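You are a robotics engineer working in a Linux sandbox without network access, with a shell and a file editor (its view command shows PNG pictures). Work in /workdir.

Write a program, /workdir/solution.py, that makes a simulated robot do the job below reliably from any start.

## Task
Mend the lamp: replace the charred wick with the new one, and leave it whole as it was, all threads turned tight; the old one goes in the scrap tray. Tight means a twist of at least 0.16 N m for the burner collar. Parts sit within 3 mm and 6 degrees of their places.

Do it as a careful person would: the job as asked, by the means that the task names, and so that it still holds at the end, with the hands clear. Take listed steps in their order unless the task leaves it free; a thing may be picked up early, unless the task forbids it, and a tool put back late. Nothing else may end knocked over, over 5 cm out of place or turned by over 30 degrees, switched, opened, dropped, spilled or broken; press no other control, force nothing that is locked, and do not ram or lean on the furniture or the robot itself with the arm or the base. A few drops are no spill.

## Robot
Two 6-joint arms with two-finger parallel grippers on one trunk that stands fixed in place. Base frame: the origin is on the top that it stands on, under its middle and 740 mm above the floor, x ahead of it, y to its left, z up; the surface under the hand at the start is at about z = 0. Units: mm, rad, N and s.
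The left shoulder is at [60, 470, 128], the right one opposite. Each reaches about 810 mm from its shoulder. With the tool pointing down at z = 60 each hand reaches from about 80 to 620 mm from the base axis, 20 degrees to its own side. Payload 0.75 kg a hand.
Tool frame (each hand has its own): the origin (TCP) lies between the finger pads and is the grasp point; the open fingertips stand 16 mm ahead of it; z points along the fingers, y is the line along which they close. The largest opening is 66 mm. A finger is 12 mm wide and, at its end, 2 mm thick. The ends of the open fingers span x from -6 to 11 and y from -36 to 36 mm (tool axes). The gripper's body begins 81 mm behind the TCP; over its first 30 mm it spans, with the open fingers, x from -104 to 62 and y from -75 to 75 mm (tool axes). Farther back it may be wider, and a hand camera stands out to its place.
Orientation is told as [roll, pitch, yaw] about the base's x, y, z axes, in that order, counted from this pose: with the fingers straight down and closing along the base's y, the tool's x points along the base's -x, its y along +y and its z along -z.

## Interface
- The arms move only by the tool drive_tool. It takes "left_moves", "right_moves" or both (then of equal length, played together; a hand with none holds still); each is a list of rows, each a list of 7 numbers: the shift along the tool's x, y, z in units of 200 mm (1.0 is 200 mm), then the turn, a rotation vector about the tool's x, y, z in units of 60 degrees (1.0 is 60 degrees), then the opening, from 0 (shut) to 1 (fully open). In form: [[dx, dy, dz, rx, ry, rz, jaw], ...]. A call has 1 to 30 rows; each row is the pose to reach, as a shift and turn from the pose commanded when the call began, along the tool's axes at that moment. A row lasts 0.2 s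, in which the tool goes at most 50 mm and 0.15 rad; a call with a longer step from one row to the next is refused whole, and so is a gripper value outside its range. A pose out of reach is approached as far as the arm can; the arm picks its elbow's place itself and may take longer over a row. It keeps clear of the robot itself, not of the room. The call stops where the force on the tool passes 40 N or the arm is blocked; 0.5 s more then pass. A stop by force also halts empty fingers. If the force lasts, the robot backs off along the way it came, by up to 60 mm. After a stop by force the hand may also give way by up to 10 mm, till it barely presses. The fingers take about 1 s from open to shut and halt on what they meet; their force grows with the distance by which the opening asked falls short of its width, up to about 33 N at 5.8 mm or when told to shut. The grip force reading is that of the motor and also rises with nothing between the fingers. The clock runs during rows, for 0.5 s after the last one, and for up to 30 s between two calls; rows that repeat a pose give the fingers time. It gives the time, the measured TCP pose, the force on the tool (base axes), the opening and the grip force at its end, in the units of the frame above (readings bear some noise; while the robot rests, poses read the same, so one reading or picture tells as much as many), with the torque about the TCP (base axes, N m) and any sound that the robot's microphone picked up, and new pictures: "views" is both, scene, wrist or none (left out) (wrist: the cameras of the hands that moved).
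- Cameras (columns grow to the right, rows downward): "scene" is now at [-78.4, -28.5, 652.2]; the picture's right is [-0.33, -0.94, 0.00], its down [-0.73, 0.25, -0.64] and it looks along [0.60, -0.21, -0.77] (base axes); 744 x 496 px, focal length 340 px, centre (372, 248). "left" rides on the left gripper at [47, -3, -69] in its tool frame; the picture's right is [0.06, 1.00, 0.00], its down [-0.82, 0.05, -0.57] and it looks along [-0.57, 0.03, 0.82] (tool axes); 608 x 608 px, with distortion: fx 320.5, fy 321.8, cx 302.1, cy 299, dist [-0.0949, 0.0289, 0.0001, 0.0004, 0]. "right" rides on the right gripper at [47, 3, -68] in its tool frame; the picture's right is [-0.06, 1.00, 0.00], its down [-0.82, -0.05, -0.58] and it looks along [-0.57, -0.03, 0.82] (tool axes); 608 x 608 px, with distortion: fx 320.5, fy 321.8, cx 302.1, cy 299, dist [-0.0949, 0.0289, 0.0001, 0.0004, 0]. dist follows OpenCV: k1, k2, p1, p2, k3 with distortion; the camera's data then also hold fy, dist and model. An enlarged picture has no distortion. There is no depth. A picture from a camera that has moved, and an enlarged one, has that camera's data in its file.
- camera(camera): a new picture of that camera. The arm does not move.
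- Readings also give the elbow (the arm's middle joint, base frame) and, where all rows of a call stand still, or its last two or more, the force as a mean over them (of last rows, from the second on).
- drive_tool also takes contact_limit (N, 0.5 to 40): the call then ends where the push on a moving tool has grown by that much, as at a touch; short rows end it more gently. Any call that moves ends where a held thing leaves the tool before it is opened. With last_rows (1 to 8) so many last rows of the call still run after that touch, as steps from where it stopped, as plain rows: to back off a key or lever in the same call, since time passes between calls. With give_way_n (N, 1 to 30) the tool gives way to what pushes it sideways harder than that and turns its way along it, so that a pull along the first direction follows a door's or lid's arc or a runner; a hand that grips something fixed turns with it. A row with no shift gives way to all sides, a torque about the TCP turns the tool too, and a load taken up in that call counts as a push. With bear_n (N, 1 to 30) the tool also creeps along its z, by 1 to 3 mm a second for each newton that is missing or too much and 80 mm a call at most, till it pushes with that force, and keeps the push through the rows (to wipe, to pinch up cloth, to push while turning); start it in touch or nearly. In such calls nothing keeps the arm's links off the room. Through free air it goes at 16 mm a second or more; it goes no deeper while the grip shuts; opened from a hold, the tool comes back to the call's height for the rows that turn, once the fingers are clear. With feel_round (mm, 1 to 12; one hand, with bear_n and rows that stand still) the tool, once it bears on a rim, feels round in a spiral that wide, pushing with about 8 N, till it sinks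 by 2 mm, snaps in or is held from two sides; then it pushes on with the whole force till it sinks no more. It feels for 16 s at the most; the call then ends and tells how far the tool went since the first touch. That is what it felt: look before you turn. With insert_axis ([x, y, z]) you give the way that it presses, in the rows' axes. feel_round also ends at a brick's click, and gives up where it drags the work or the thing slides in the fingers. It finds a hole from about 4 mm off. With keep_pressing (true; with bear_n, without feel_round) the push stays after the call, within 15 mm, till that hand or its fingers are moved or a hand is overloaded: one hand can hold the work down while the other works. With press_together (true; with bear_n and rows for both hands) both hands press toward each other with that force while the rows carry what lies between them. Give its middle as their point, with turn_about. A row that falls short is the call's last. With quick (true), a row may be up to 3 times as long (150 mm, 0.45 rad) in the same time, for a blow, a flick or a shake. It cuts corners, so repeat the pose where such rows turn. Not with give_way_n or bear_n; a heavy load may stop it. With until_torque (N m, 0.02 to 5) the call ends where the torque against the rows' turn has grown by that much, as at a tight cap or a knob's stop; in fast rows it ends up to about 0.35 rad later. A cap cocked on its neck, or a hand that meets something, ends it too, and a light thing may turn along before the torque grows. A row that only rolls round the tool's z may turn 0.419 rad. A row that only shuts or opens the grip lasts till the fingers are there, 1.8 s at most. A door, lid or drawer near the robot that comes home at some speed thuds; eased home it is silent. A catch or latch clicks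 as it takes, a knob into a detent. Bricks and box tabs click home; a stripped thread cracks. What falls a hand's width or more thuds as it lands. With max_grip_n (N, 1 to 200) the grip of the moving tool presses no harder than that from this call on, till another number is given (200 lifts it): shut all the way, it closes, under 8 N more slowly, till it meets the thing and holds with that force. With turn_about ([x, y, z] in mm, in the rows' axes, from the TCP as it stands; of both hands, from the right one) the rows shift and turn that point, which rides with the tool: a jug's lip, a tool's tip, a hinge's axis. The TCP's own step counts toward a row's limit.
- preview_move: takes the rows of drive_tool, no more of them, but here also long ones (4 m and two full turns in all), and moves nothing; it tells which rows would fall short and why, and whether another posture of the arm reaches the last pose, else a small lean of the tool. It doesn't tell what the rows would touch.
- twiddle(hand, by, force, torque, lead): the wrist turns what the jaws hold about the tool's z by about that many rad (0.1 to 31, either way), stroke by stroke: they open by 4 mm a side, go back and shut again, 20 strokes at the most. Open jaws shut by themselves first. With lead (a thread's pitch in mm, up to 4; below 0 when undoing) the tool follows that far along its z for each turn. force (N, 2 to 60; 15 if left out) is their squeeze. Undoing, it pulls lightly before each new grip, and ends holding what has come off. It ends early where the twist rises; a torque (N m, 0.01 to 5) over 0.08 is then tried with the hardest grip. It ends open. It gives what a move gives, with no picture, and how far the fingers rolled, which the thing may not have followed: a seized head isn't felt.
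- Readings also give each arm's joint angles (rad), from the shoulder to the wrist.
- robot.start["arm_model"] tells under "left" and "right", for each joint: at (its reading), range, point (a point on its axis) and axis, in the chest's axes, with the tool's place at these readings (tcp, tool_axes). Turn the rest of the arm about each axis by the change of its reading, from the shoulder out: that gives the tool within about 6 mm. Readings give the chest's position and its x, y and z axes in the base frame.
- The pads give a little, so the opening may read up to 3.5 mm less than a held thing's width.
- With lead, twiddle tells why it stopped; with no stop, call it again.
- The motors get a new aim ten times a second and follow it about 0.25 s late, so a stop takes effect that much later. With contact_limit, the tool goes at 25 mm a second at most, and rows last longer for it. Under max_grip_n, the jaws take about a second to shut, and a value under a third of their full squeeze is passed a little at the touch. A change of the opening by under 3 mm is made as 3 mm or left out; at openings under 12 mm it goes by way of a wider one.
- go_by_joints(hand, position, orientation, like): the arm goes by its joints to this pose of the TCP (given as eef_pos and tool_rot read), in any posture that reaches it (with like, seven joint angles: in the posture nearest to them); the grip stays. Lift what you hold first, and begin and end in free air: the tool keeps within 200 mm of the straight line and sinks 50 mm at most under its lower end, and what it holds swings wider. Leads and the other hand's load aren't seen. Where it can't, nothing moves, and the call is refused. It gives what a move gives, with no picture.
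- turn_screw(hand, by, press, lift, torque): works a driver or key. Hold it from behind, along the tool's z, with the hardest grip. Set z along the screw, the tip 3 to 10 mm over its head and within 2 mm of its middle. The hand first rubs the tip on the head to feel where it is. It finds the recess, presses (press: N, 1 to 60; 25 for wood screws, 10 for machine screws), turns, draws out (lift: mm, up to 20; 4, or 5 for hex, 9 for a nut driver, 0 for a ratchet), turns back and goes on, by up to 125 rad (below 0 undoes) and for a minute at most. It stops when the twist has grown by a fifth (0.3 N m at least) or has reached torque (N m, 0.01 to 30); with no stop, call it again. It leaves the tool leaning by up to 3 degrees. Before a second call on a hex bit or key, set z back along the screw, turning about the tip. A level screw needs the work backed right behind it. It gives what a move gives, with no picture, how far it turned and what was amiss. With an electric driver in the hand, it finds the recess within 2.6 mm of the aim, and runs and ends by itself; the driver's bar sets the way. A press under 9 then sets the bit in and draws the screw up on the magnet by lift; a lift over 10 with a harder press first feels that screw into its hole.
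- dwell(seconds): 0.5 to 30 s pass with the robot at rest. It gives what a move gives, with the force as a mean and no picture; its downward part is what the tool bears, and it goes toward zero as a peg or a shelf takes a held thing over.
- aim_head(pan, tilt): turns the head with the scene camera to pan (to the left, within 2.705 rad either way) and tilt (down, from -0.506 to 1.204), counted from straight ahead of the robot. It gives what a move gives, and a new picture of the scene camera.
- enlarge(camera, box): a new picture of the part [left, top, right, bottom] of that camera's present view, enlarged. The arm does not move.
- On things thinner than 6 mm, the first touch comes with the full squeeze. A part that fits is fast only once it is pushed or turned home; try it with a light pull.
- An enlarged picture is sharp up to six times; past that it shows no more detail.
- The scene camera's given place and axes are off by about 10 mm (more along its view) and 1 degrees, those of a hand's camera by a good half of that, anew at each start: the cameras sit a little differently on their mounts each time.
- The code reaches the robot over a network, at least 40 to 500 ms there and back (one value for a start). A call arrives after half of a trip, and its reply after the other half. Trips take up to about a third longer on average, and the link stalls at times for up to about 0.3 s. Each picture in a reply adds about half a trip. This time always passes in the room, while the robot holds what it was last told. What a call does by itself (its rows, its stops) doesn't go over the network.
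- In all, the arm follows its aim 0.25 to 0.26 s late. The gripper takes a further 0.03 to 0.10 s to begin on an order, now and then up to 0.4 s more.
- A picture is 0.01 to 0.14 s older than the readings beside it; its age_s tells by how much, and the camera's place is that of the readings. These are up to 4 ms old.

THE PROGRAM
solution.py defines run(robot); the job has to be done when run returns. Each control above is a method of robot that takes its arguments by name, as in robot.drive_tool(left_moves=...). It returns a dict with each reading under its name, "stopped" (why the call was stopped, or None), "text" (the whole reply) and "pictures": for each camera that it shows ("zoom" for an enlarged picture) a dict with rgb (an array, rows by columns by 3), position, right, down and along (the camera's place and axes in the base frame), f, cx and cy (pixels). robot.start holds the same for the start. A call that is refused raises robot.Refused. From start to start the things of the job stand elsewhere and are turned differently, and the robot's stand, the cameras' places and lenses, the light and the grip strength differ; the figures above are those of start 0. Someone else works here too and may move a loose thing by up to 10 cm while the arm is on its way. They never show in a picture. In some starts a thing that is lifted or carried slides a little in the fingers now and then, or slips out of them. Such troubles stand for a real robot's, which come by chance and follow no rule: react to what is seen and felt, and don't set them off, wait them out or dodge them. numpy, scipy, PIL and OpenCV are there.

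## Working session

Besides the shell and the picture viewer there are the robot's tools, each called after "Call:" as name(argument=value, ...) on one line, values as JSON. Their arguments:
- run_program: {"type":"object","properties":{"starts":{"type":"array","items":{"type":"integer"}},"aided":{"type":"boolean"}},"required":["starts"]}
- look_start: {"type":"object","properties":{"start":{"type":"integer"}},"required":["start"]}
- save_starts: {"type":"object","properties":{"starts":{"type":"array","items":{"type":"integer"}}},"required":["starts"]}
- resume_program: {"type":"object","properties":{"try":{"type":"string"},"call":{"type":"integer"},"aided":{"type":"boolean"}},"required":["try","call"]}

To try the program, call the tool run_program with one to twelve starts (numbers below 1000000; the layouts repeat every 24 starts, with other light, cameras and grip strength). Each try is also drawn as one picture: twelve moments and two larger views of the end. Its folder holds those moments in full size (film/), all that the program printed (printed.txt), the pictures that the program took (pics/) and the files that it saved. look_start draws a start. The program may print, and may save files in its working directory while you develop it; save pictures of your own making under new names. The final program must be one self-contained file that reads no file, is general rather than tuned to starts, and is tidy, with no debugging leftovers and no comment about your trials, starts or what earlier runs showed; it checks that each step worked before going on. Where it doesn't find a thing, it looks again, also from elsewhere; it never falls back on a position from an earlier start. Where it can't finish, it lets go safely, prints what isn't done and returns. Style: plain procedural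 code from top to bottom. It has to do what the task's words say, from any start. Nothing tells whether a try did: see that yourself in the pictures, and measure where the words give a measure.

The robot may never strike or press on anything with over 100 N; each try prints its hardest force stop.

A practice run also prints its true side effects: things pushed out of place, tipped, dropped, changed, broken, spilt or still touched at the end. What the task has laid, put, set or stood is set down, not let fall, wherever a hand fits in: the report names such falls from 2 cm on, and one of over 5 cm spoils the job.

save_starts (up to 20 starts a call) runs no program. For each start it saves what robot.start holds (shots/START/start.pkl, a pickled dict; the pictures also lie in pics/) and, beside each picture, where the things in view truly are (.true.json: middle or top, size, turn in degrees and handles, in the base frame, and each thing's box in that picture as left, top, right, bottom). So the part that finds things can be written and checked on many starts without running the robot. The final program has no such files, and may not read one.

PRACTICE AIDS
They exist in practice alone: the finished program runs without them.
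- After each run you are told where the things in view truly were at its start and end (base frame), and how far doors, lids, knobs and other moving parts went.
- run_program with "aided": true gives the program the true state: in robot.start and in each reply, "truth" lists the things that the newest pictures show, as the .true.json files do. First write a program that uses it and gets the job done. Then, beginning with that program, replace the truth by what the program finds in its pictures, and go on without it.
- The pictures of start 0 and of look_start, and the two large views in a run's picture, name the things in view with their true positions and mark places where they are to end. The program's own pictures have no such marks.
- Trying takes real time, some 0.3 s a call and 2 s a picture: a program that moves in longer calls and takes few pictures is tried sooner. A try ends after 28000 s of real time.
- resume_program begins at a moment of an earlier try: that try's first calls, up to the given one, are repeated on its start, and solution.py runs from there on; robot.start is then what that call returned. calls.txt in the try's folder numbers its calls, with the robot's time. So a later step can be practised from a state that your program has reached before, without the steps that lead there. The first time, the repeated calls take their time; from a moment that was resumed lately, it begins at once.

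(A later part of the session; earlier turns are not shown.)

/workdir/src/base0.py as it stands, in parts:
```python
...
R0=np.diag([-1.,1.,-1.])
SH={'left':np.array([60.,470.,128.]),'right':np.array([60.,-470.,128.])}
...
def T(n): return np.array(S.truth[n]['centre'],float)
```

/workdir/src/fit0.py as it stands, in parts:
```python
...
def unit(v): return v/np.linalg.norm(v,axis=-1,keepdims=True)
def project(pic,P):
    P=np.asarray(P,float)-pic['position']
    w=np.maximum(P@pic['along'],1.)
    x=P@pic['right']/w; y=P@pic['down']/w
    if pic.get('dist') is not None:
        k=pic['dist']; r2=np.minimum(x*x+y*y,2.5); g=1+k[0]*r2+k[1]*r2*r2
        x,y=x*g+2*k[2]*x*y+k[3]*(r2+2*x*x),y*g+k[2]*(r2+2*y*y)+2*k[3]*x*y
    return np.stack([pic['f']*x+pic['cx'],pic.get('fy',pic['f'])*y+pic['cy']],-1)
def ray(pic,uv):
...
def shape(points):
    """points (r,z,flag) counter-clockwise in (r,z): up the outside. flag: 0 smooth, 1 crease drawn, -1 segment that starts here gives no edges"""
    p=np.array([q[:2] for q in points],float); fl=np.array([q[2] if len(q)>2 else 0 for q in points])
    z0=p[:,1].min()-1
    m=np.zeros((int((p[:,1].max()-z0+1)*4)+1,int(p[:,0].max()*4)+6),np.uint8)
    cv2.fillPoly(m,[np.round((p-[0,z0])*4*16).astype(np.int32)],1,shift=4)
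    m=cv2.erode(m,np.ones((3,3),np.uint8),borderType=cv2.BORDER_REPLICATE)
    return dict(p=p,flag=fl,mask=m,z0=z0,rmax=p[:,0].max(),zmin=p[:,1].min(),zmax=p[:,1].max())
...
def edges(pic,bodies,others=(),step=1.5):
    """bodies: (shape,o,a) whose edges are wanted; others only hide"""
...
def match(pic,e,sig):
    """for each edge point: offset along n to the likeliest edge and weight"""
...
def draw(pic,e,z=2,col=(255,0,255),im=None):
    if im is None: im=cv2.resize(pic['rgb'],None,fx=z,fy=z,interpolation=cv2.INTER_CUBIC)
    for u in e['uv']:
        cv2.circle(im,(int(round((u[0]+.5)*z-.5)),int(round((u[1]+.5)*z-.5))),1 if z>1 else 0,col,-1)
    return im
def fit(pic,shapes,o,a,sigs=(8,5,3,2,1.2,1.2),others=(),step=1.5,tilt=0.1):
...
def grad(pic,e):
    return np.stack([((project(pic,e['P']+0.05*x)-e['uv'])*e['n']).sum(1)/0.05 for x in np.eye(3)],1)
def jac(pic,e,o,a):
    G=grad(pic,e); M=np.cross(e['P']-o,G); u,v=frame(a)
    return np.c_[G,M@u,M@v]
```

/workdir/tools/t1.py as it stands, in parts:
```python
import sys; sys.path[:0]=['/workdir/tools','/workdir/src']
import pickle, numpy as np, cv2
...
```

View /workdir/view/a.png

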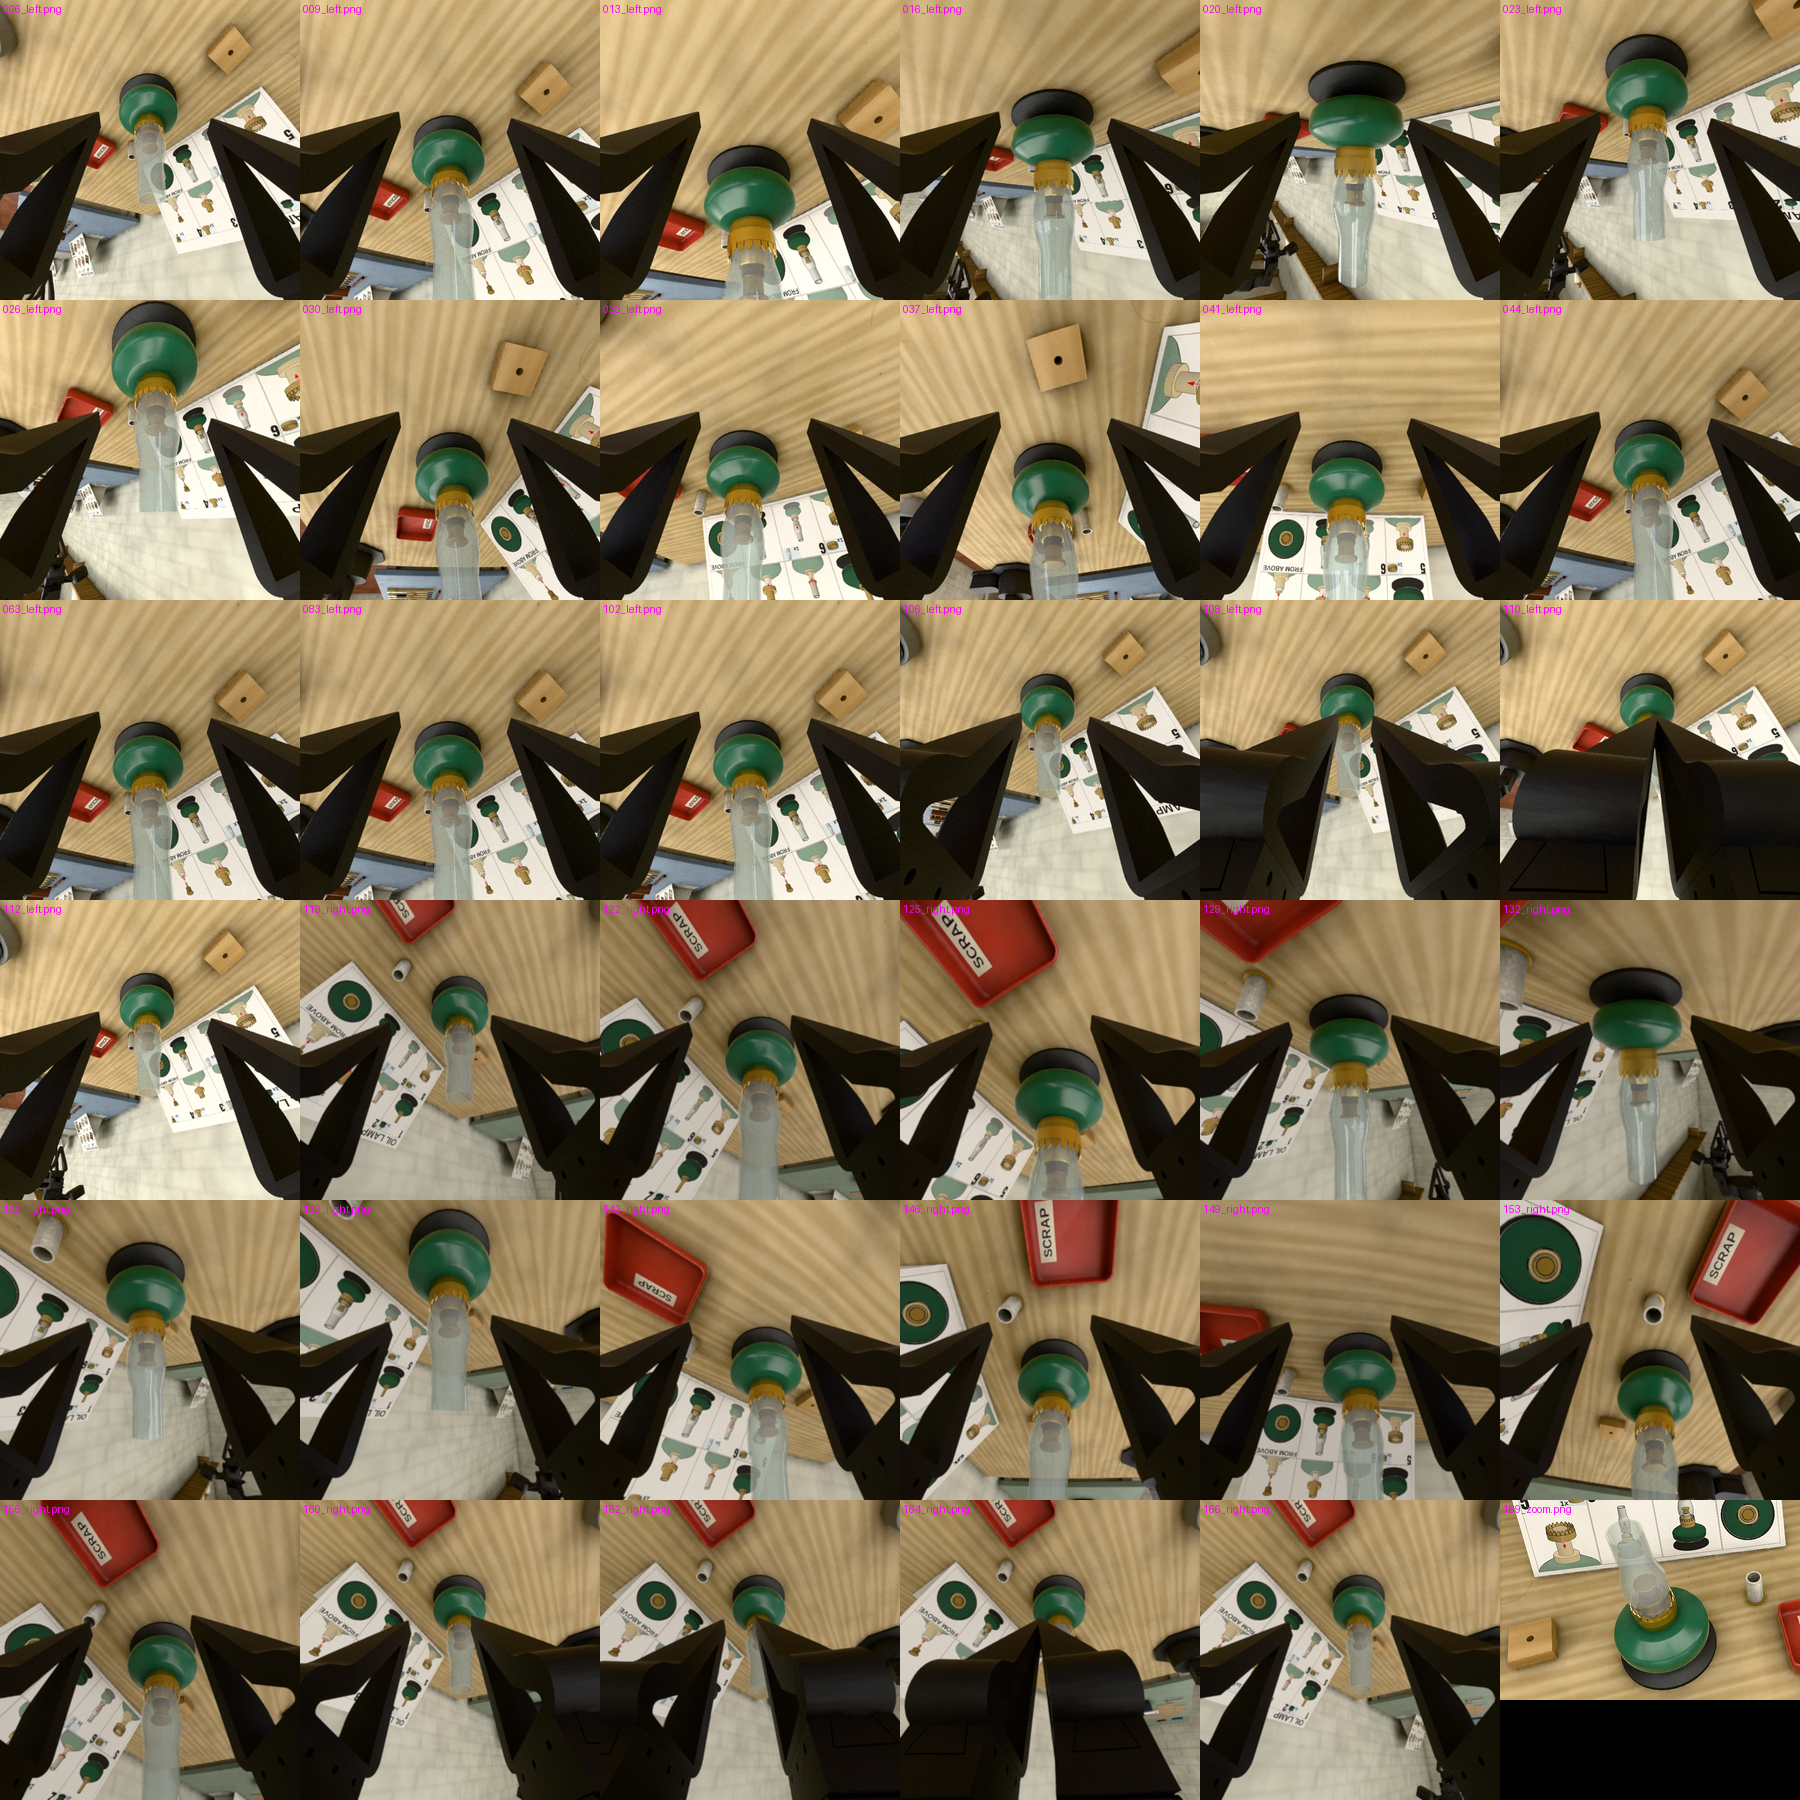

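```bash
cd /workdir; cat >> src/fit0.py <<'E'
def swing(pic,o,a,uv0,uv1):
    R=Rot.from_rotvec(np.cross(ray(pic,uv0),ray(pic,uv1)))
    return pic['position']+R.apply(o-pic['position']),R.apply(a)
def coarse(pic,shapes,o,a,reach=0.14,others=()):
    e=edges(pic,[(s,o,a) for s in shapes],others,3.)
    st=max(2,int(pic['f']/160)); img=cv2.GaussianBlur(pic['rgb'].astype(np.float32),(0,0),st*0.8)
    gx=cv2.Sobel(img,cv2.CV_32F,1,0)*st/8; gy=cv2.Sobel(img,cv2.CV_32F,0,1)*st/8
    xx,xy,yy=(gx*gx).sum(2),(gx*gy).sum(2),(gy*gy).sum(2)
    nrm=xx+yy+10.**2
    A=np.dstack([(xx-yy)/nrm,2*xy/nrm,(xx+yy)/nrm]); H,W=xx.shape
    k=np.arange(-int(reach*pic['f']/st),int(reach*pic['f']/st)+1)*st
    sc=np.zeros((len(k),len(k)))
    for u,n in zip(np.round(e['uv']).astype(int),e['n']):
        q=A[np.clip(u[1]+k,0,H-1)[:,None],np.clip(u[0]+k,0,W-1)[None]]
        sc+=np.maximum(q@[n[0]**2-n[1]**2,2*n[0]*n[1],-0.5],0)
    j,i=np.unravel_index(sc.argmax(),sc.shape); m=e['uv'].mean(0)
    return swing(pic,o,a,m,m+[k[i],k[j]])
E
cat > tools/ba.py <<'E'
import sys; sys.path[:0]=['/workdir/tools','/workdir/src']
import pickle, numpy as np, cv2
from fit0 import *
def bundle(views,profs,free,iters=4,sig=1.2,prior=1.0):
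    """views: dicts pic,o,a,names; profs: name->list of [r,z,flag]; free: list of [(name,vertex,coord),...] groups"""
    for it in range(iters):
        sh={n:shape(p) for n,p in profs.items()}
        n=len(free); H=np.eye(n)/prior**2; b=np.zeros(n); rs=[]
        for V in views:
            pic=V['pic']; s=sig*max(1,pic['f']/600)
            V['o'],V['a'],e,off,w=fit(pic,[sh[k] for k in V['names']],V['o'],V['a'],sigs=(s*1.5,s) if it==0 else (s,),others=[(sh[k],V['o'],V['a']) for k in V.get('hide',[])],tilt=1)
            e=edges(pic,[(sh[k],V['o'],V['a']) for k in V['names']],[(sh[k],V['o'],V['a']) for k in V.get('hide',[])]); off,w=match(pic,e,s); w=w/s**2
            J=jac(pic,e,V['o'],V['a']); G=grad(pic,e); gr=(G*e['e']).sum(1); gz=G@V['a']
            K=np.zeros((len(off),n))
            for j,grp in enumerate(free):
                for nm,vi,c in grp:
                    if nm not in V['names']: continue
                    m=e['k']==V['names'].index(nm)
                    K[:,j]+=m*((e['i']==vi)*(1-e['t'])+(e['i']==vi-1)*e['t'])*(gr if c==0 else gz)
            A=np.linalg.inv((J.T*w)@J+1e-6*np.eye(5)); B=(J.T*w)@K
            H+=(K.T*w)@K-B.T@A@B; b+=(K.T*w)@off-B.T@A@((J.T*w)@off)
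            V['rms']=np.sqrt((w*off**2).sum()/w.sum()); V['q']=(w*s*s).mean(); V['e']=e; rs.append(V['rms'])
        x=np.linalg.solve(H,b)
        for j,grp in enumerate(free):
            for nm,vi,c in grp: profs[nm][vi][c]+=x[j]
        print(it,'rms',np.mean(rs).round(3),'step',np.abs(x).max().round(2))
    for nm,p in profs.items(): print(nm,[tuple([round(float(q[0]),2),round(float(q[1]),2)]+list(q[2:])) for q in p])
    print('sd',np.sqrt(np.diag(np.linalg.inv(H))).round(2))
def load(run): return pickle.load(open(f'/workdir/runs/{run}/log.pkl','rb'))
def pics(run):
    for k,e in enumerate(load(run)):
        for c,p in e['pics'].items():
            if 'rgb' in p: yield dict(pic=p,tag=e['tag'],cam=e['kw'].get('camera',c),state=e['state'],truth=e['truth'],run=run,k=k)
E
cat > tools/t2.py <<'E'
from ba import *
profs=dict(B=[[0,0],[70,0],[70,6],[50,13],[36,24,-1],[36.1,24.1],[56,33],[63,42],[65,56],[60,67],[50,74],[40,81],[24,85,-1],[0,85]],
 C=[[0,85,-1],[27,85,1],[27,99,-1],[29,99,1],[29,114,-1],[0,114]])
sh={k:shape(p) for k,p in profs.items()}
V=[v for r in ('005_start0','006_start0','006_start8','006_start13') for v in pics(r) if v['tag'] not in('z140','w0','w20','w40')]
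for v in V:
    o=np.r_[v['truth']['oil lamp base']['centre'][:2],0.]; a=np.array([0,0,1.])
    o,a=coarse(v['pic'],[sh['B'],sh['C']],o,a)
    k=v['pic']['f']/320
    v['o'],v['a'],*_=fit(v['pic'],[sh['B'],sh['C']],o,a,sigs=[s*k for s in (4,3,2)]); v['names']=['B','C']
free=[[('B',2,1)]]+[[('B',i,c)] for i in (3,6,7,8,9,10,11) for c in (0,1)]+[[('B',4,0),('B',5,0)],[('B',1,0)],[('C',1,0),('C',2,0)],[('C',3,0),('C',4,0)],[('C',2,1),('C',3,1)],[('B',12,1)]]
bundle(V,profs,free,iters=5,prior=0.5)
print(np.round([v['rms'] for v in V],2)); print(np.round([v['q'] for v in V],2))
pickle.dump([{k:(x if k!='pic' else {a:b for a,b in x.items() if a not in('rgb','img')}) for k,x in v.items() if k!='e'} for v in V],open('/workdir/view/v2.pkl','wb'))
ims=[draw(v['pic'],v['e'],2)[150:950,250:1000] for v in (V[1],V[5],V[9],V[11],V[24],V[27])]
cv2.imwrite('/workdir/view/a.png',np.vstack([np.hstack(ims[:2]),np.hstack(ims[4:])])[...,::-1])
E
cd tools; time python3 t2.py
```

```text
0 rms 0.498 step 2.0
1 rms 0.422 step 1.06
2 rms 0.339 step 1.53
3 rms 0.294 step 0.77
4 rms 0.289 step 0.39
B [(0.0, 0.0), (70.03, 0.0), (70.0, 4.82), (49.54, 14.02), (35.88, 24.0, -1), (35.98, 24.1), (59.77, 34.3), (63.67, 39.22), (64.75, 59.24), (61.72, 66.07), (49.96, 73.94), (40.17, 80.39), (24.0, 85.72, -1), (0.0, 85.0)]
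C [(0.0, 85.0, -1), (26.66, 85.0, 1), (26.66, 99.08, -1), (28.94, 99.08, 1), (28.94, 114.0, -1), (0.0, 114.0)]
sd [0.08 0.42 0.27 0.14 0.13 0.04 0.08 0.03 0.11 0.07 0.11 0.42 0.28 0.33
 0.18 0.29 0.04 0.03 0.03 0.05 0.23]
[0.37 0.47 0.34 0.51 0.3  0.27 0.25 0.31 0.38 0.4  0.33 0.3  0.27 0.27
 0.25 0.31 0.24 0.25 0.26 0.24 0.25 0.32 0.31 0.36 0.36 0.36 0.33 0.28
 0.32 0.28 0.32 0.27 0.29 0.29 0.35 0.3  0.24 0.27 0.32 0.41 0.24 0.3
 0.21 0.22 0.25 0.24 0.21 0.22 0.21 0.22 0.23 0.3  0.22 0.26 0.31 0.35
 0.25 0.29 0.21 0.21 0.26 0.27 0.2  0.2  0.33 0.29 0.27 0.34 0.34 0.39
 0.33 0.3  0.27 0.25 0.26 0.26 0.26 0.27 0.26 0.25 0.26 0.29 0.25 0.3
 0.32 0.37 0.28 0.29 0.25 0.22 0.3  0.25 0.25 0.27 0.42]
[0.59 0.58 0.7  0.69 0.65 0.63 0.67 0.66 0.63 0.63 0.64 0.66 0.67 0.66
 0.67 0.66 0.66 0.66 0.65 0.67 0.68 0.53 0.54 0.53 0.53 0.52 0.55 0.57
 0.53 0.58 0.53 0.6  0.55 0.57 0.64 0.66 0.71 0.67 0.67 0.63 0.69 0.69
 0.73 0.71 0.71 0.7  0.69 0.71 0.71 0.7  0.7  0.65 0.69 0.66 0.69 0.59
 0.73 0.69 0.69 0.72 0.69 0.72 0.7  0.69 0.64 0.55 0.58 0.57 0.61 0.58
 0.57 0.59 0.6  0.58 0.64 0.6  0.58 0.57 0.57 0.58 0.6  0.62 0.64 0.61
 0.62 0.58 0.65 0.63 0.67 0.66 0.63 0.66 0.63 0.64 0.61]
real	0m21.534s
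user	0m20.481s
sys	0m0.968s
```

View /workdir/view/a.png

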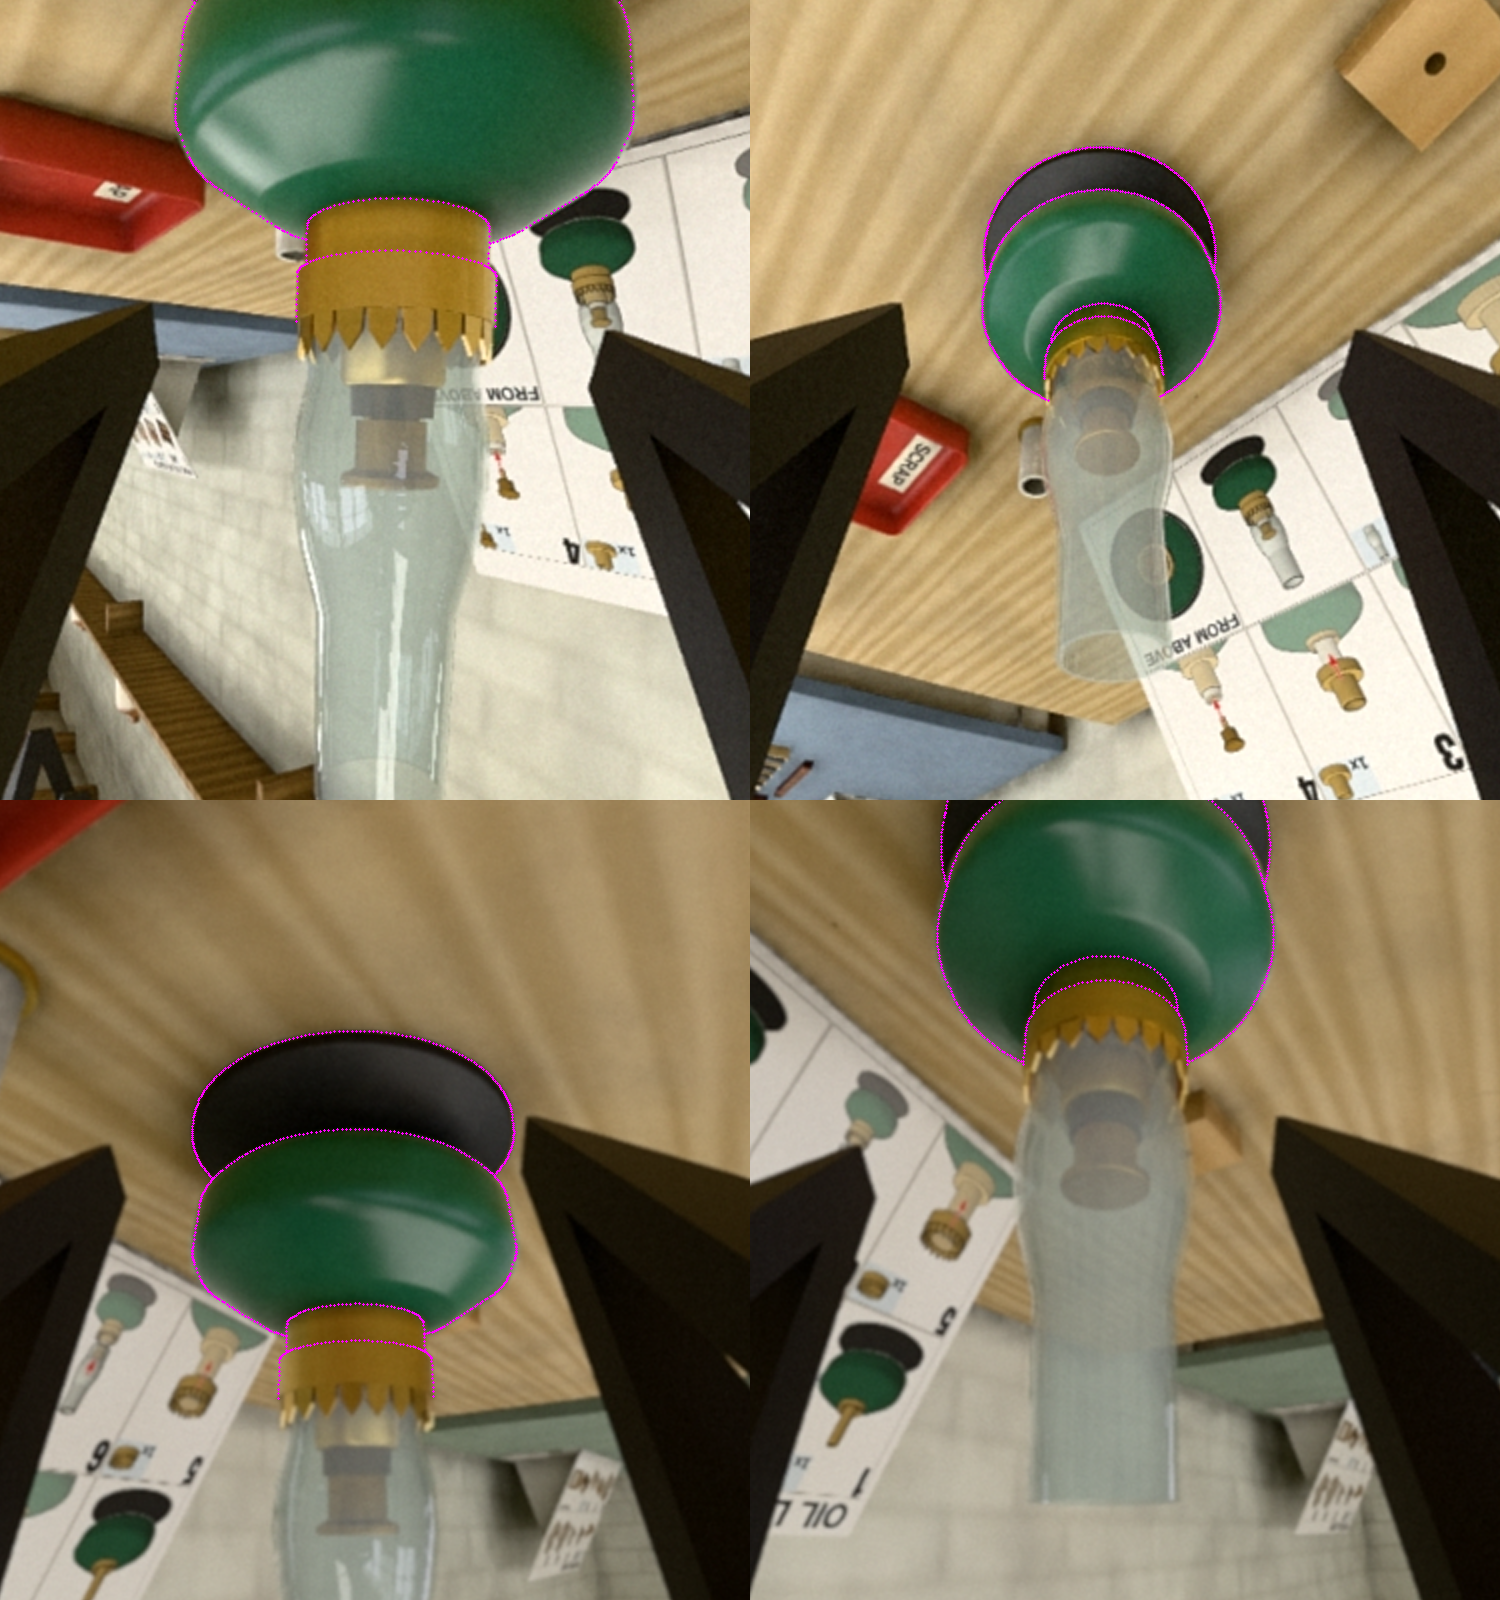

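```bash
cd /workdir/tools; cat > t3.py <<'E'
from ba import *
from base0 import SH,R0
V=pickle.load(open('/workdir/view/v2.pkl','rb'))
np.set_printoptions(suppress=True,precision=1,linewidth=200)
for v in V:
    h=v['cam']
    if h=='scene' or not v['run'].startswith('006_start0'):
        if h=='scene': print('scene',v['o']-np.r_[v['truth']['oil lamp base']['centre'][:2],0.],np.degrees(v['a'][:2]))
        continue
    L=np.r_[v['truth']['oil lamp base']['centre'][:2],0.]
    u=unit(np.r_[(L-SH[h])[:2],0]); M=np.array([u,np.cross([0,0,1],u),[0,0,1]])
    print(h,v['tag'],'tcp',M@(np.array(v['state'][h+'_eef_pos'])-L),'q',np.degrees(v['state'][h+'_joint angles']).round()[[0,1,3,4,5,6]],'err@z130',M@(v['o']+130*v['a']-L-[0,0,130]),'tilt',np.degrees(M@v['a'])[:2])
Lg=load('006_start0'); h='left'; L=np.array([338,31,0.]);u=unit(np.r_[(L-SH[h])[:2],0]); M=np.array([u,np.cross([0,0,1],u),[0,0,1]])
p0=None; out=[]
for k,e in enumerate(Lg):
    if e['tag'].startswith('s') and e['name']=='drive_tool':
        if p0 is None: p0=np.array(Lg[k-1]['state']['left_eef_pos'])
        out.append(e['tag']+':'+str(M@(np.array(e['r']['left_eef_pos'])-p0)))
for i in range(16): print('%-28s%-28s%-28s'%(out[i],out[i+16],out[i+32]))
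E
python3 t3.py
```

```text
left v tcp [-149.6   -0.   290.6] q [58. -4. 83.  0. 91. -0.] err@z130 [-9.2  5.2 -5.7] tilt [1.1 2.1]
left v tcp [-149.6   -0.4  198.8] q [58.  2. 93.  0. 85.  0.] err@z130 [-7.5  9.2 -3.6] tilt [1.1 2.1]
left v tcp [-159.8   -0.1  118.5] q [ 58.   4. 107.   0.  69.  -0.] err@z130 [-6.1 12.5 -3.5] tilt [1. 2.]
left v tcp [-160.1    0.7  119.4] q [ 58. -12. 130.   0.  32.  -1.] err@z130 [-4.8 14.4 -7.4] tilt [1.  2.2]
left v tcp [-139.7    1.    98.5] q [ 58.  -9. 140.   1.   4.  -1.] err@z130 [-3.3 15.7 -7.6] tilt [1.  1.4]
left v tcp [-140.6   -0.1  178.6] q [ 58. -15. 122.   0.  38.  -0.] err@z130 [-5.9  1.8 -8.5] tilt [1.4 3.3]
left v tcp [-100.1   -1.6  220.5] q [ 58.  -7. 104.   0.  53.  -0.] err@z130 [-6.5  8.5 -6.1] tilt [1.3 2.3]
left v tcp [-159.7   61.6  180.3] q [ 48.   2.  97.  -0.  81. -34.] err@z130 [-4.2  9.3 -2. ] tilt [0.9 2.1]
left v tcp [-159.9  -60.1  180.1] q [67.  2. 97.  0. 81. 34.] err@z130 [-9.4 10.3 -5.7] tilt [1.3 2. ]
left v tcp [-120.2  129.1  160. ] q [ 40.  13.  86.   0.  81. -68.] err@z130 [-0.2  8.6  1.6] tilt [0.8 2.3]
left v tcp [-119.5 -127.7  160.3] q [76. 13. 86. -0. 81. 68.] err@z130 [-11.4   9.8  -5.2] tilt [1.2 1.6]
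left v tcp [-159.7   -0.6  199.1] q [58.  0. 95.  0. 85. -0.] err@z130 [-7.9  9.9 -4.2] tilt [1.2 2.1]
left s tcp [-162.5   -0.5  200. ] q [58. -0. 96.  0. 85. -0.] err@z130 [-7.7  9.4 -4.3] tilt [1.1 2.1]
left s tcp [-163.    -1.3  200.8] q [58. -0. 96.  0. 85.  0.] err@z130 [-7.7  9.6 -4.5] tilt [1.1 2.1]
left s tcp [-162.3   -0.8  201.5] q [58. -0. 96.  0. 85.  0.] err@z130 [-7.9  9.4 -4.3] tilt [1.1 2.2]
left w66 tcp [-191.5    0.8  297.2] q [ 58. -16.  95.  -0.  84.   0.] err@z130 [-9.1  5.2 -8.3] tilt [1.1 2.2]
right v tcp [-148.8   -0.4  291.2] q [61.  7. 69. -0. 94. -0.] err@z130 [ -0.8  12.9 -10.9] tilt [ 0.7 -3. ]
right v tcp [-149.5    0.4  199.3] q [61. 12. 79.  0. 88. -0.] err@z130 [-0.9  7.5 -9.8] tilt [ 0.6 -3.9]
right v tcp [-160.8   -0.2  118.3] q [61. 13. 94.  0. 73. -0.] err@z130 [ 0.3 -0.8 -9.5] tilt [ 0.3 -3.7]
right v tcp [-160.5   -1.7  119.3] q [ 61.  -3. 120.  -0.  32.   1.] err@z130 [  4.9 -11.5  -8.1] tilt [ 0.3 -1.1]
right v tcp [-139.7   -0.1  100. ] q [ 61.  -0. 129.  -4.   6.   4.] err@z130 [  6.6 -21.5  -5.5] tilt [0.4 0.5]
right v tcp [-139.9    0.1  179.8] q [ 61.  -5. 112.   1.  38.  -1.] err@z130 [ 4.6 -8.6 -7.2] tilt [ 0.3 -1.1]
right v tcp [-99.8  -0.6 220.7] q [61.  3. 93. -0. 54.  0.] err@z130 [ 3.1 -4.1 -8.1] tilt [ 0.7 -1.6]
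right v tcp [-160.    60.4  180.3] q [69. 12. 84.  0. 84. 33.] err@z130 [ -1.8   4.6 -16.2] tilt [ 1.5 -3.7]
right v tcp [-160.1  -59.   177.4] q [ 53.  12.  84.   0.  84. -33.] err@z130 [ 0.3  7.8 -3.6] tilt [-0.3 -4.1]
right v tcp [-117.3  129.   160.9] q [77. 23. 70. -0. 86. 66.] err@z130 [ -1.    0.3 -21. ] tilt [ 2.3 -3.4]
right v tcp [-119.1 -128.3  159.7] q [ 45.  23.  71.   0.  86. -66.] err@z130 [-2.1  6.1  3.1] tilt [-1.  -4.4]
right v tcp [-160.2   -0.   199.5] q [61. 11. 82. -0. 88.  0.] err@z130 [ -1.4   8.  -10.3] tilt [ 0.7 -3.8]
right w66 tcp [-193.1    1.   301.8] q [61. -6. 85. -0. 85.  0.] err@z130 [  0.2  14.5 -11.3] tilt [ 0.4 -2.6]
scene [-12.6  -2.5   5.9] [-0.3 -0.2]
scene [-1.7 -2.   7.7] [-0.2 -0. ]
scene [-12.6   4.7  -3.7] [ 1.  -0.1]
s0 1:[-0.5 -0.   0. ]       s1 1:[-2.8  0.1  1. ]       s2 1:[-3.3 -0.7  1.7]       
s0 1:[-0.7 -0.   0.1]       s1 1:[-2.8  1.   1.1]       s2 1:[-3.8 -0.6  1.9]       
s0 1:[-0.9 -0.   0.3]       s1 1:[-2.9  2.5  1.1]       s2 1:[-4.1 -0.3  2.5]       
s0 1:[-0.7 -0.   0.5]       s1 1:[-2.9  3.4  1.1]       s2 1:[-4.  -0.4  2.7]       
s0 1:[-0.4 -0.   1.3]       s1 1:[-2.9  4.4  1.2]       s2 1:[-4.5 -0.4  3.6]       
s0 1:[1.  0.1 3. ]          s1 1:[-2.8  5.3  1.2]       s2 1:[-3.5 -0.4  5.6]       
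s0 -1:[1.1 0.2 3.1]         s1 -1:[-2.9  5.6  1.3]      s2 -1:[-3.4 -0.3  5.7]      
s0 -1:[1.1 0.1 3.2]         s1 -1:[-2.9  5.6  1.4]      s2 -1:[-3.4 -0.3  5.8]      
s0 -1:[1.1 0.2 3.2]         s1 -1:[-2.9  4.8  1.5]      s2 -1:[-2.8 -0.3  5.8]      
s0 -1:[1.1 0.2 3.2]         s1 -1:[-3.1  3.6  1.4]      s2 -1:[-2.6 -0.1  6.2]      
s0 -1:[-0.2  0.1  1.9]      s1 -1:[-3.2  3.2  1.4]      s2 -1:[-2.4 -0.1  5.3]      
s0 -1:[-1.2  0.4  1.2]      s1 -1:[-3.1  2.1  1.6]      s2 -1:[-2.4 -0.1  4.8]      
s0 -1:[-2.2  0.2  0.7]      s1 -1:[-3.   0.9  1.7]      s2 -1:[-1.9 -0.1  4.3]      
s0 -1:[-2.6  0.1  0.8]      s1 -1:[-3.3 -0.7  1.6]      s2 -1:[-2.6 -0.1  2.5]      
s0 1:[-2.7  0.2  0.8]       s1 1:[-3.3 -0.7  1.6]       s2 1:[-2.6 -0.1  2.4]       
s0 1:[-2.8  0.1  0.9]       s1 1:[-3.3 -0.7  1.7]       s2 1:[-2.6 -0.1  2.4]       
```

```bash
cd /workdir/tools; cat > ../src/kin0.py <<'E'
def links(h,q):
    """joint points and axes (6), and the tool's pose, for the six joint angles"""
    s=-1. if h=='left' else 1.
    R=Rot.from_euler('z',s*q[0]).as_matrix(); p0=SH[h]; y=R[:,1]
    d=lambda t:R[:,0]*np.sin(t)+R[:,2]*np.cos(t)
    p1=p0+305.94*d(q[1]+0.1974); f=d(q[1]+q[2]); p2=p1+300*f
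    y2=Rot.from_rotvec(f*s*q[3]).apply(y); z=Rot.from_rotvec(y2*q[4]).apply(f)
    ty=Rot.from_rotvec(z*s*q[5]).apply(y2)
    return np.array([p0,p0,p1,p2,p2,p2]),np.array([[0,0,s],y,y,s*f,y2,s*z]),p2+200*z,np.c_[np.cross(ty,z),ty,z]
E
cat > t4.py <<'E'
from ba import *
from base0 import SH,R0
from scipy.optimize import least_squares
exec(open('/workdir/src/kin0.py').read())
V=pickle.load(open('/workdir/view/v2.pkl','rb'))
np.set_printoptions(suppress=True,precision=2,linewidth=200)
for run in ('006_start0','006_start8','006_start13'):
  for h in SH:
    W=[v for v in V if v['run']==run and v['cam']==h]
    L=np.r_[W[0]['truth']['oil lamp base']['centre'][:2],0.]
    fk=[]
    for v in W:
        q=np.array(v['state'][h+'_joint angles'])[[0,1,3,4,5,6]]
        v['pt'],v['ax'],p,R=links(h,q); v['p']=np.array(v['state'][h+'_eef_pos']); v['R']=Rot.from_euler('xyz',v['state'][h+'_tool_rot']).as_matrix()@R0
        fk.append(np.r_[p-v['p'],np.degrees(Rot.from_matrix(R@v['R'].T).as_rotvec())])
        com=[v['pt'][2]*0.6+v['pt'][1]*.4,(v['pt'][2]+v['pt'][3])/2,v['pt'][3]*.6+p*.4]; m=[0.8,0.7,0.9]
        v['tq']=np.array([sum(np.cross(com[k]-v['pt'][j],[0,0,-9.81*m[k]])@v['ax'][j] for k in range(3) if k>=(0,0,1,2,2,2)[j])/1000 for j in range(6)])
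    print(run,h,'fk',np.mean(fk,0),np.std(fk,0))
    def res(x,flex):
        out=[]
        for v in W:
            X=v['o']+100*v['a']; a=v['a']; C=v['pic']['position']
            Rm=Rot.from_rotvec(v['R']@np.radians(x[6:9])); X=C+Rm.apply(X-C)+v['R']@x[9:12]; a=Rm.apply(a)
            d=np.radians(x[:6]+flex*v['tq']*np.r_[0,x[12:14],0,x[14],0])
            for j in range(5,-1,-1):
                Rj=Rot.from_rotvec(v['ax'][j]*d[j]); X=v['pt'][j]+Rj.apply(X-v['pt'][j]); a=Rj.apply(a)
            out.append(np.r_[X-L-[0,0,100],np.degrees(a[:2])*3])
        return np.r_[np.ravel(out),x[:6]/3*.4,x[6:9]/.6*.4,x[9:12]/4*.4,x[12:]*.4]
    for flex in (0,1):
        s=least_squares(res,np.zeros(15),args=(flex,)); r=s.fun[:-15].reshape(-1,5)
        print('   ',s.x,'rms',r.std(0)/[1,1,1,3,3])
E
python3 t4.py
```

```text
006_start0 left fk [ 0.21 -0.4  -0.15  0.01 -0.01 -0.07] [0.24 0.26 0.34 0.05 0.05 0.06]
    [ 1.12  0.1  -0.1  -1.22 -1.19 -1.55 -0.72  0.04 -0.3  -1.42 -2.92 -1.07  0.    0.    0.  ] rms [1.95 1.07 0.72 0.35 0.2 ]
    [ 1.12 -0.23  0.65 -1.22 -1.06 -1.55 -0.72 -0.04 -0.31 -1.12 -2.94 -0.83  0.08 -0.24  0.18] rms [1.92 1.12 0.29 0.34 0.21]
006_start0 right fk [ 0.34  0.32 -0.26 -0.03  0.01  0.02] [0.32 0.3  0.42 0.06 0.04 0.06]
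    [ 1.83  0.29 -0.22 -4.37 -0.51  4.67 -0.48  0.17  0.1   2.95  5.46 -9.7   0.    0.    0.  ] rms [0.29 0.35 0.56 0.08 0.13]
    [ 1.83  0.23  0.29 -4.37 -0.48  4.65 -0.49  0.16  0.12  3.01  5.47 -9.66  0.01 -0.15  0.03] rms [0.3  0.28 0.52 0.07 0.13]
006_start8 left fk [ 0.16 -0.41 -0.29  0.05  0.02 -0.05] [0.22 0.22 0.27 0.05 0.05 0.06]
    [ 0.04  0.58 -0.88 -1.14  2.24  0.31 -0.11  0.05 -0.09 -1.96  0.99  5.43  0.    0.    0.  ] rms [0.81 0.44 0.49 0.13 0.13]
    [ 0.04  0.74 -0.82 -1.14  2.17  0.3  -0.11  0.11 -0.09 -2.19  1.01  5.45 -0.06  0.   -0.02] rms [0.8  0.45 0.38 0.1  0.13]
006_start8 right fk [ 0.07  0.45 -0.39 -0.06  0.    0.06] [0.27 0.2  0.36 0.06 0.05 0.04]
    [-1.61 -0.58  0.65  3.42  1.02  2.05 -0.77  0.35  0.11 -2.4  -3.32 -3.49  0.    0.    0.  ] rms [0.19 0.29 0.61 0.06 0.07]
    [-1.61 -0.82  0.94  3.42  1.12  2.03 -0.77  0.28  0.1  -2.12 -3.41 -3.51  0.06 -0.11  0.05] rms [0.18 0.29 0.34 0.05 0.09]
006_start13 left fk [ 0.22 -0.4  -0.2   0.03  0.02 -0.03] [0.19 0.2  0.32 0.08 0.03 0.06]
    [-1.2  -0.08 -0.16  1.86  1.35  0.19  0.23 -0.19 -0.1  -0.38  2.28 -6.77  0.    0.    0.  ] rms [0.62 0.46 0.38 0.15 0.09]
    [-1.2   0.    0.14  1.87  1.34  0.19  0.23 -0.19 -0.1  -0.35  2.27 -6.95 -0.01 -0.08 -0.12] rms [0.57 0.49 0.41 0.14 0.09]
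006_start13 right fk [ 0.19  0.36 -0.5  -0.07  0.02  0.04] [0.28 0.24 0.37 0.07 0.06 0.05]
    [ 1.22  1.25 -1.13 -4.34  1.77 -1.03 -0.24  0.39 -0.11 -1.61  1.71  1.56  0.    0.    0.  ] rms [0.31 0.39 0.73 0.11 0.12]
    [ 1.22  1.58 -0.78 -4.34  1.62 -1.1  -0.24  0.51 -0.09 -2.06  1.54  1.84 -0.08 -0.05 -0.01] rms [0.26 0.37 0.45 0.06 0.13]
```

```bash
cd /workdir/tools; cat >> t4.py <<'E'
    if h=='left' or run=='006_start0':
        az=np.arctan2(*(L-SH[h])[1::-1]); M=Rot.from_euler('z',-az).as_matrix()
        for v,x in zip(W,r): print('        ',np.degrees(v['state'][h+'_joint angles']).round()[[0,1,3,4,5,6]].astype(int),M@x[:3],M[:2,:2]@x[3:]/3)
E
python3 t4.py | head -56
```

```text
006_start0 left fk [ 0.21 -0.4  -0.15  0.01 -0.01 -0.07] [0.24 0.26 0.34 0.05 0.05 0.06]
    [ 1.12  0.1  -0.1  -1.22 -1.19 -1.55 -0.72  0.04 -0.3  -1.42 -2.92 -1.07  0.    0.    0.  ] rms [1.95 1.07 0.72 0.35 0.2 ]
    [ 1.12 -0.23  0.65 -1.22 -1.06 -1.55 -0.72 -0.04 -0.31 -1.12 -2.94 -0.83  0.08 -0.24  0.18] rms [1.92 1.12 0.29 0.34 0.21]
         [58 -4 83  0 91  0] [-0.2   1.45 -0.39] [-0.01 -0.08]
         [58  2 93  0 85  0] [0.13 0.32 0.31] [0.03 0.19]
         [ 58   4 107   0  69   0] [-0.2  -0.38  0.31] [-0.07  0.08]
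         [ 58 -12 130   0  32  -1] [0.14 0.89 0.32] [-0.17 -0.11]
         [ 58  -9 140   1   4  -1] [-0.2   0.74 -0.14] [-0.06 -0.94]
         [ 58 -15 122   0  38   0] [-0.31 -7.97 -0.53] [0.2  0.84]
         [ 58  -7 104   0  53   0] [0.66 2.5  0.52] [ 0.07 -0.17]
         [ 48   2  97   0  81 -34] [ 0.02 -0.23  0.21] [-0.22  0.11]
         [67  2 97  0 81 34] [ 0.37 -0.11 -0.09] [0.31 0.29]
         [ 40  13  86   0  81 -68] [ 0.09 -0.37 -0.1 ] [-0.3   0.42]
         [76 13 86  0 81 68] [ 0.27 -0.37 -0.37] [0.49 0.23]
         [58  0 95  0 85  0] [-0.32  0.86  0.17] [0.07 0.13]
         [58  0 96  0 85  0] [-0.01  0.19  0.07] [-0.01  0.18]
         [58  0 96  0 85  0] [ 0.    0.45 -0.03] [-0.02  0.17]
         [58  0 96  0 85  0] [-0.17  0.28  0.14] [-0.04  0.21]
         [ 58 -16  95   0  84   0] [-0.08  1.76 -0.34] [-0.18 -0.07]
006_start0 right fk [ 0.34  0.32 -0.26 -0.03  0.01  0.02] [0.32 0.3  0.42 0.06 0.04 0.06]
    [ 1.83  0.29 -0.22 -4.37 -0.51  4.67 -0.48  0.17  0.1   2.95  5.46 -9.7   0.    0.    0.  ] rms [0.29 0.35 0.56 0.08 0.13]
    [ 1.83  0.23  0.29 -4.37 -0.48  4.65 -0.49  0.16  0.12  3.01  5.47 -9.66  0.01 -0.15  0.03] rms [0.3  0.28 0.52 0.07 0.13]
         [61  7 69  0 94  0] [-0.34 -0.28 -1.19] [ 0.09 -0.12]
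         [61 12 79  0 88  0] [0.04 0.23 0.06] [ 0.02 -0.04]
         [61 13 94  0 73  0] [0.32 0.22 0.51] [-0.2  -0.02]
         [ 61  -3 120   0  32   1] [0.32 0.01 0.3 ] [-0.08 -0.04]
         [ 61   0 129  -4   6   4] [-0.14  0.72 -0.15] [0.11 0.19]
         [ 61  -5 112   1  38  -1] [-0.11 -0.12  0.84] [-0.15 -0.05]
         [61  3 93  0 54  0] [-0.4  -0.05  0.32] [ 0.12 -0.05]
         [69 12 84  0 84 33] [0.14 0.1  0.15] [ 0.05 -0.07]
         [ 53  12  84   0  84 -33] [ 0.42 -0.07  0.06] [-0.05 -0.05]
         [77 23 70  0 86 66] [ 0.03  0.07 -0.14] [0.1  0.02]
         [ 45  23  71   0  86 -66] [-0.05 -0.07  0.11] [-0.12 -0.21]
         [61 11 82  0 88  0] [-0.28  0.04 -0.11] [ 0.09 -0.01]
         [61 -6 85  0 85  0] [-0.   -0.81 -0.95] [-0.21 -0.2 ]
006_start8 left fk [ 0.16 -0.41 -0.29  0.05  0.02 -0.05] [0.22 0.22 0.27 0.05 0.05 0.06]
    [ 0.04  0.58 -0.88 -1.14  2.24  0.31 -0.11  0.05 -0.09 -1.96  0.99  5.43  0.    0.    0.  ] rms [0.81 0.44 0.49 0.13 0.13]
    [ 0.04  0.74 -0.82 -1.14  2.17  0.3  -0.11  0.11 -0.09 -2.19  1.01  5.45 -0.06  0.   -0.02] rms [0.8  0.45 0.38 0.1  0.13]
         [ 62 -12  92   0  90   0] [-0.76 -0.5  -0.26] [-0.18 -0.01]
         [ 62  -6 102   0  84   0] [-0.06 -0.   -0.12] [-0.01 -0.13]
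         [ 62  -4 116   0  68   0] [ 0.3  -0.07  0.03] [-0.2  -0.03]
         [ 62 -21 138   0  33   0] [-0.11 -0.55  0.42] [-0.12 -0.02]
         [ 62 -18 148   1   5  -1] [-0.08  3.16 -0.06] [ 0.02 -0.11]
         [ 62 -24 130   0  39  -1] [-0.05 -0.85  0.35] [-0.   -0.01]
         [ 62 -15 112   0  53   0] [-0.1  -0.74  0.59] [0.1 0. ]
         [ 52  -6 107   0  80 -36] [ 0.15  0.17 -0.56] [ 0.18 -0.08]
         [ 73  -6 106   0  80  36] [ 0.34 -0.1   0.25] [-0.18 -0.07]
         [ 42   5  97   0  78 -70] [-0.25  0.2  -0.44] [ 0.26 -0.  ]
         [82  5 97  0 78 70] [-0.26 -0.22  0.73] [-0.37 -0.23]
         [ 62  -8 105   0  84   0] [ 0.37 -0.01 -0.03] [ 0.02 -0.12]
         [ 62  -8 105   0  84   0] [ 0.1  -0.04 -0.27] [ 0.09 -0.11]
         [ 62  -8 104   0  84   0] [ 0.24  0.02 -0.09] [ 0.05 -0.1 ]
         [ 62  -8 104   0  84   0] [ 0.14  0.04 -0.17] [ 0.04 -0.1 ]
         [ 62 -24 102   0  85   0] [-0.22 -0.5  -0.63] [-0.04 -0.11]
006_start8 right fk [ 0.07  0.45 -0.39 -0.06  0.    0.06] [0.27 0.2  0.36 0.06 0.05 0.04]
    [-1.61 -0.58  0.65  3.42  1.02  2.05 -0.77  0.35  0.11 -2.4  -3.32 -3.49  0.    0.    0.  ] rms [0.19 0.29 0.61 0.06 0.07]
```

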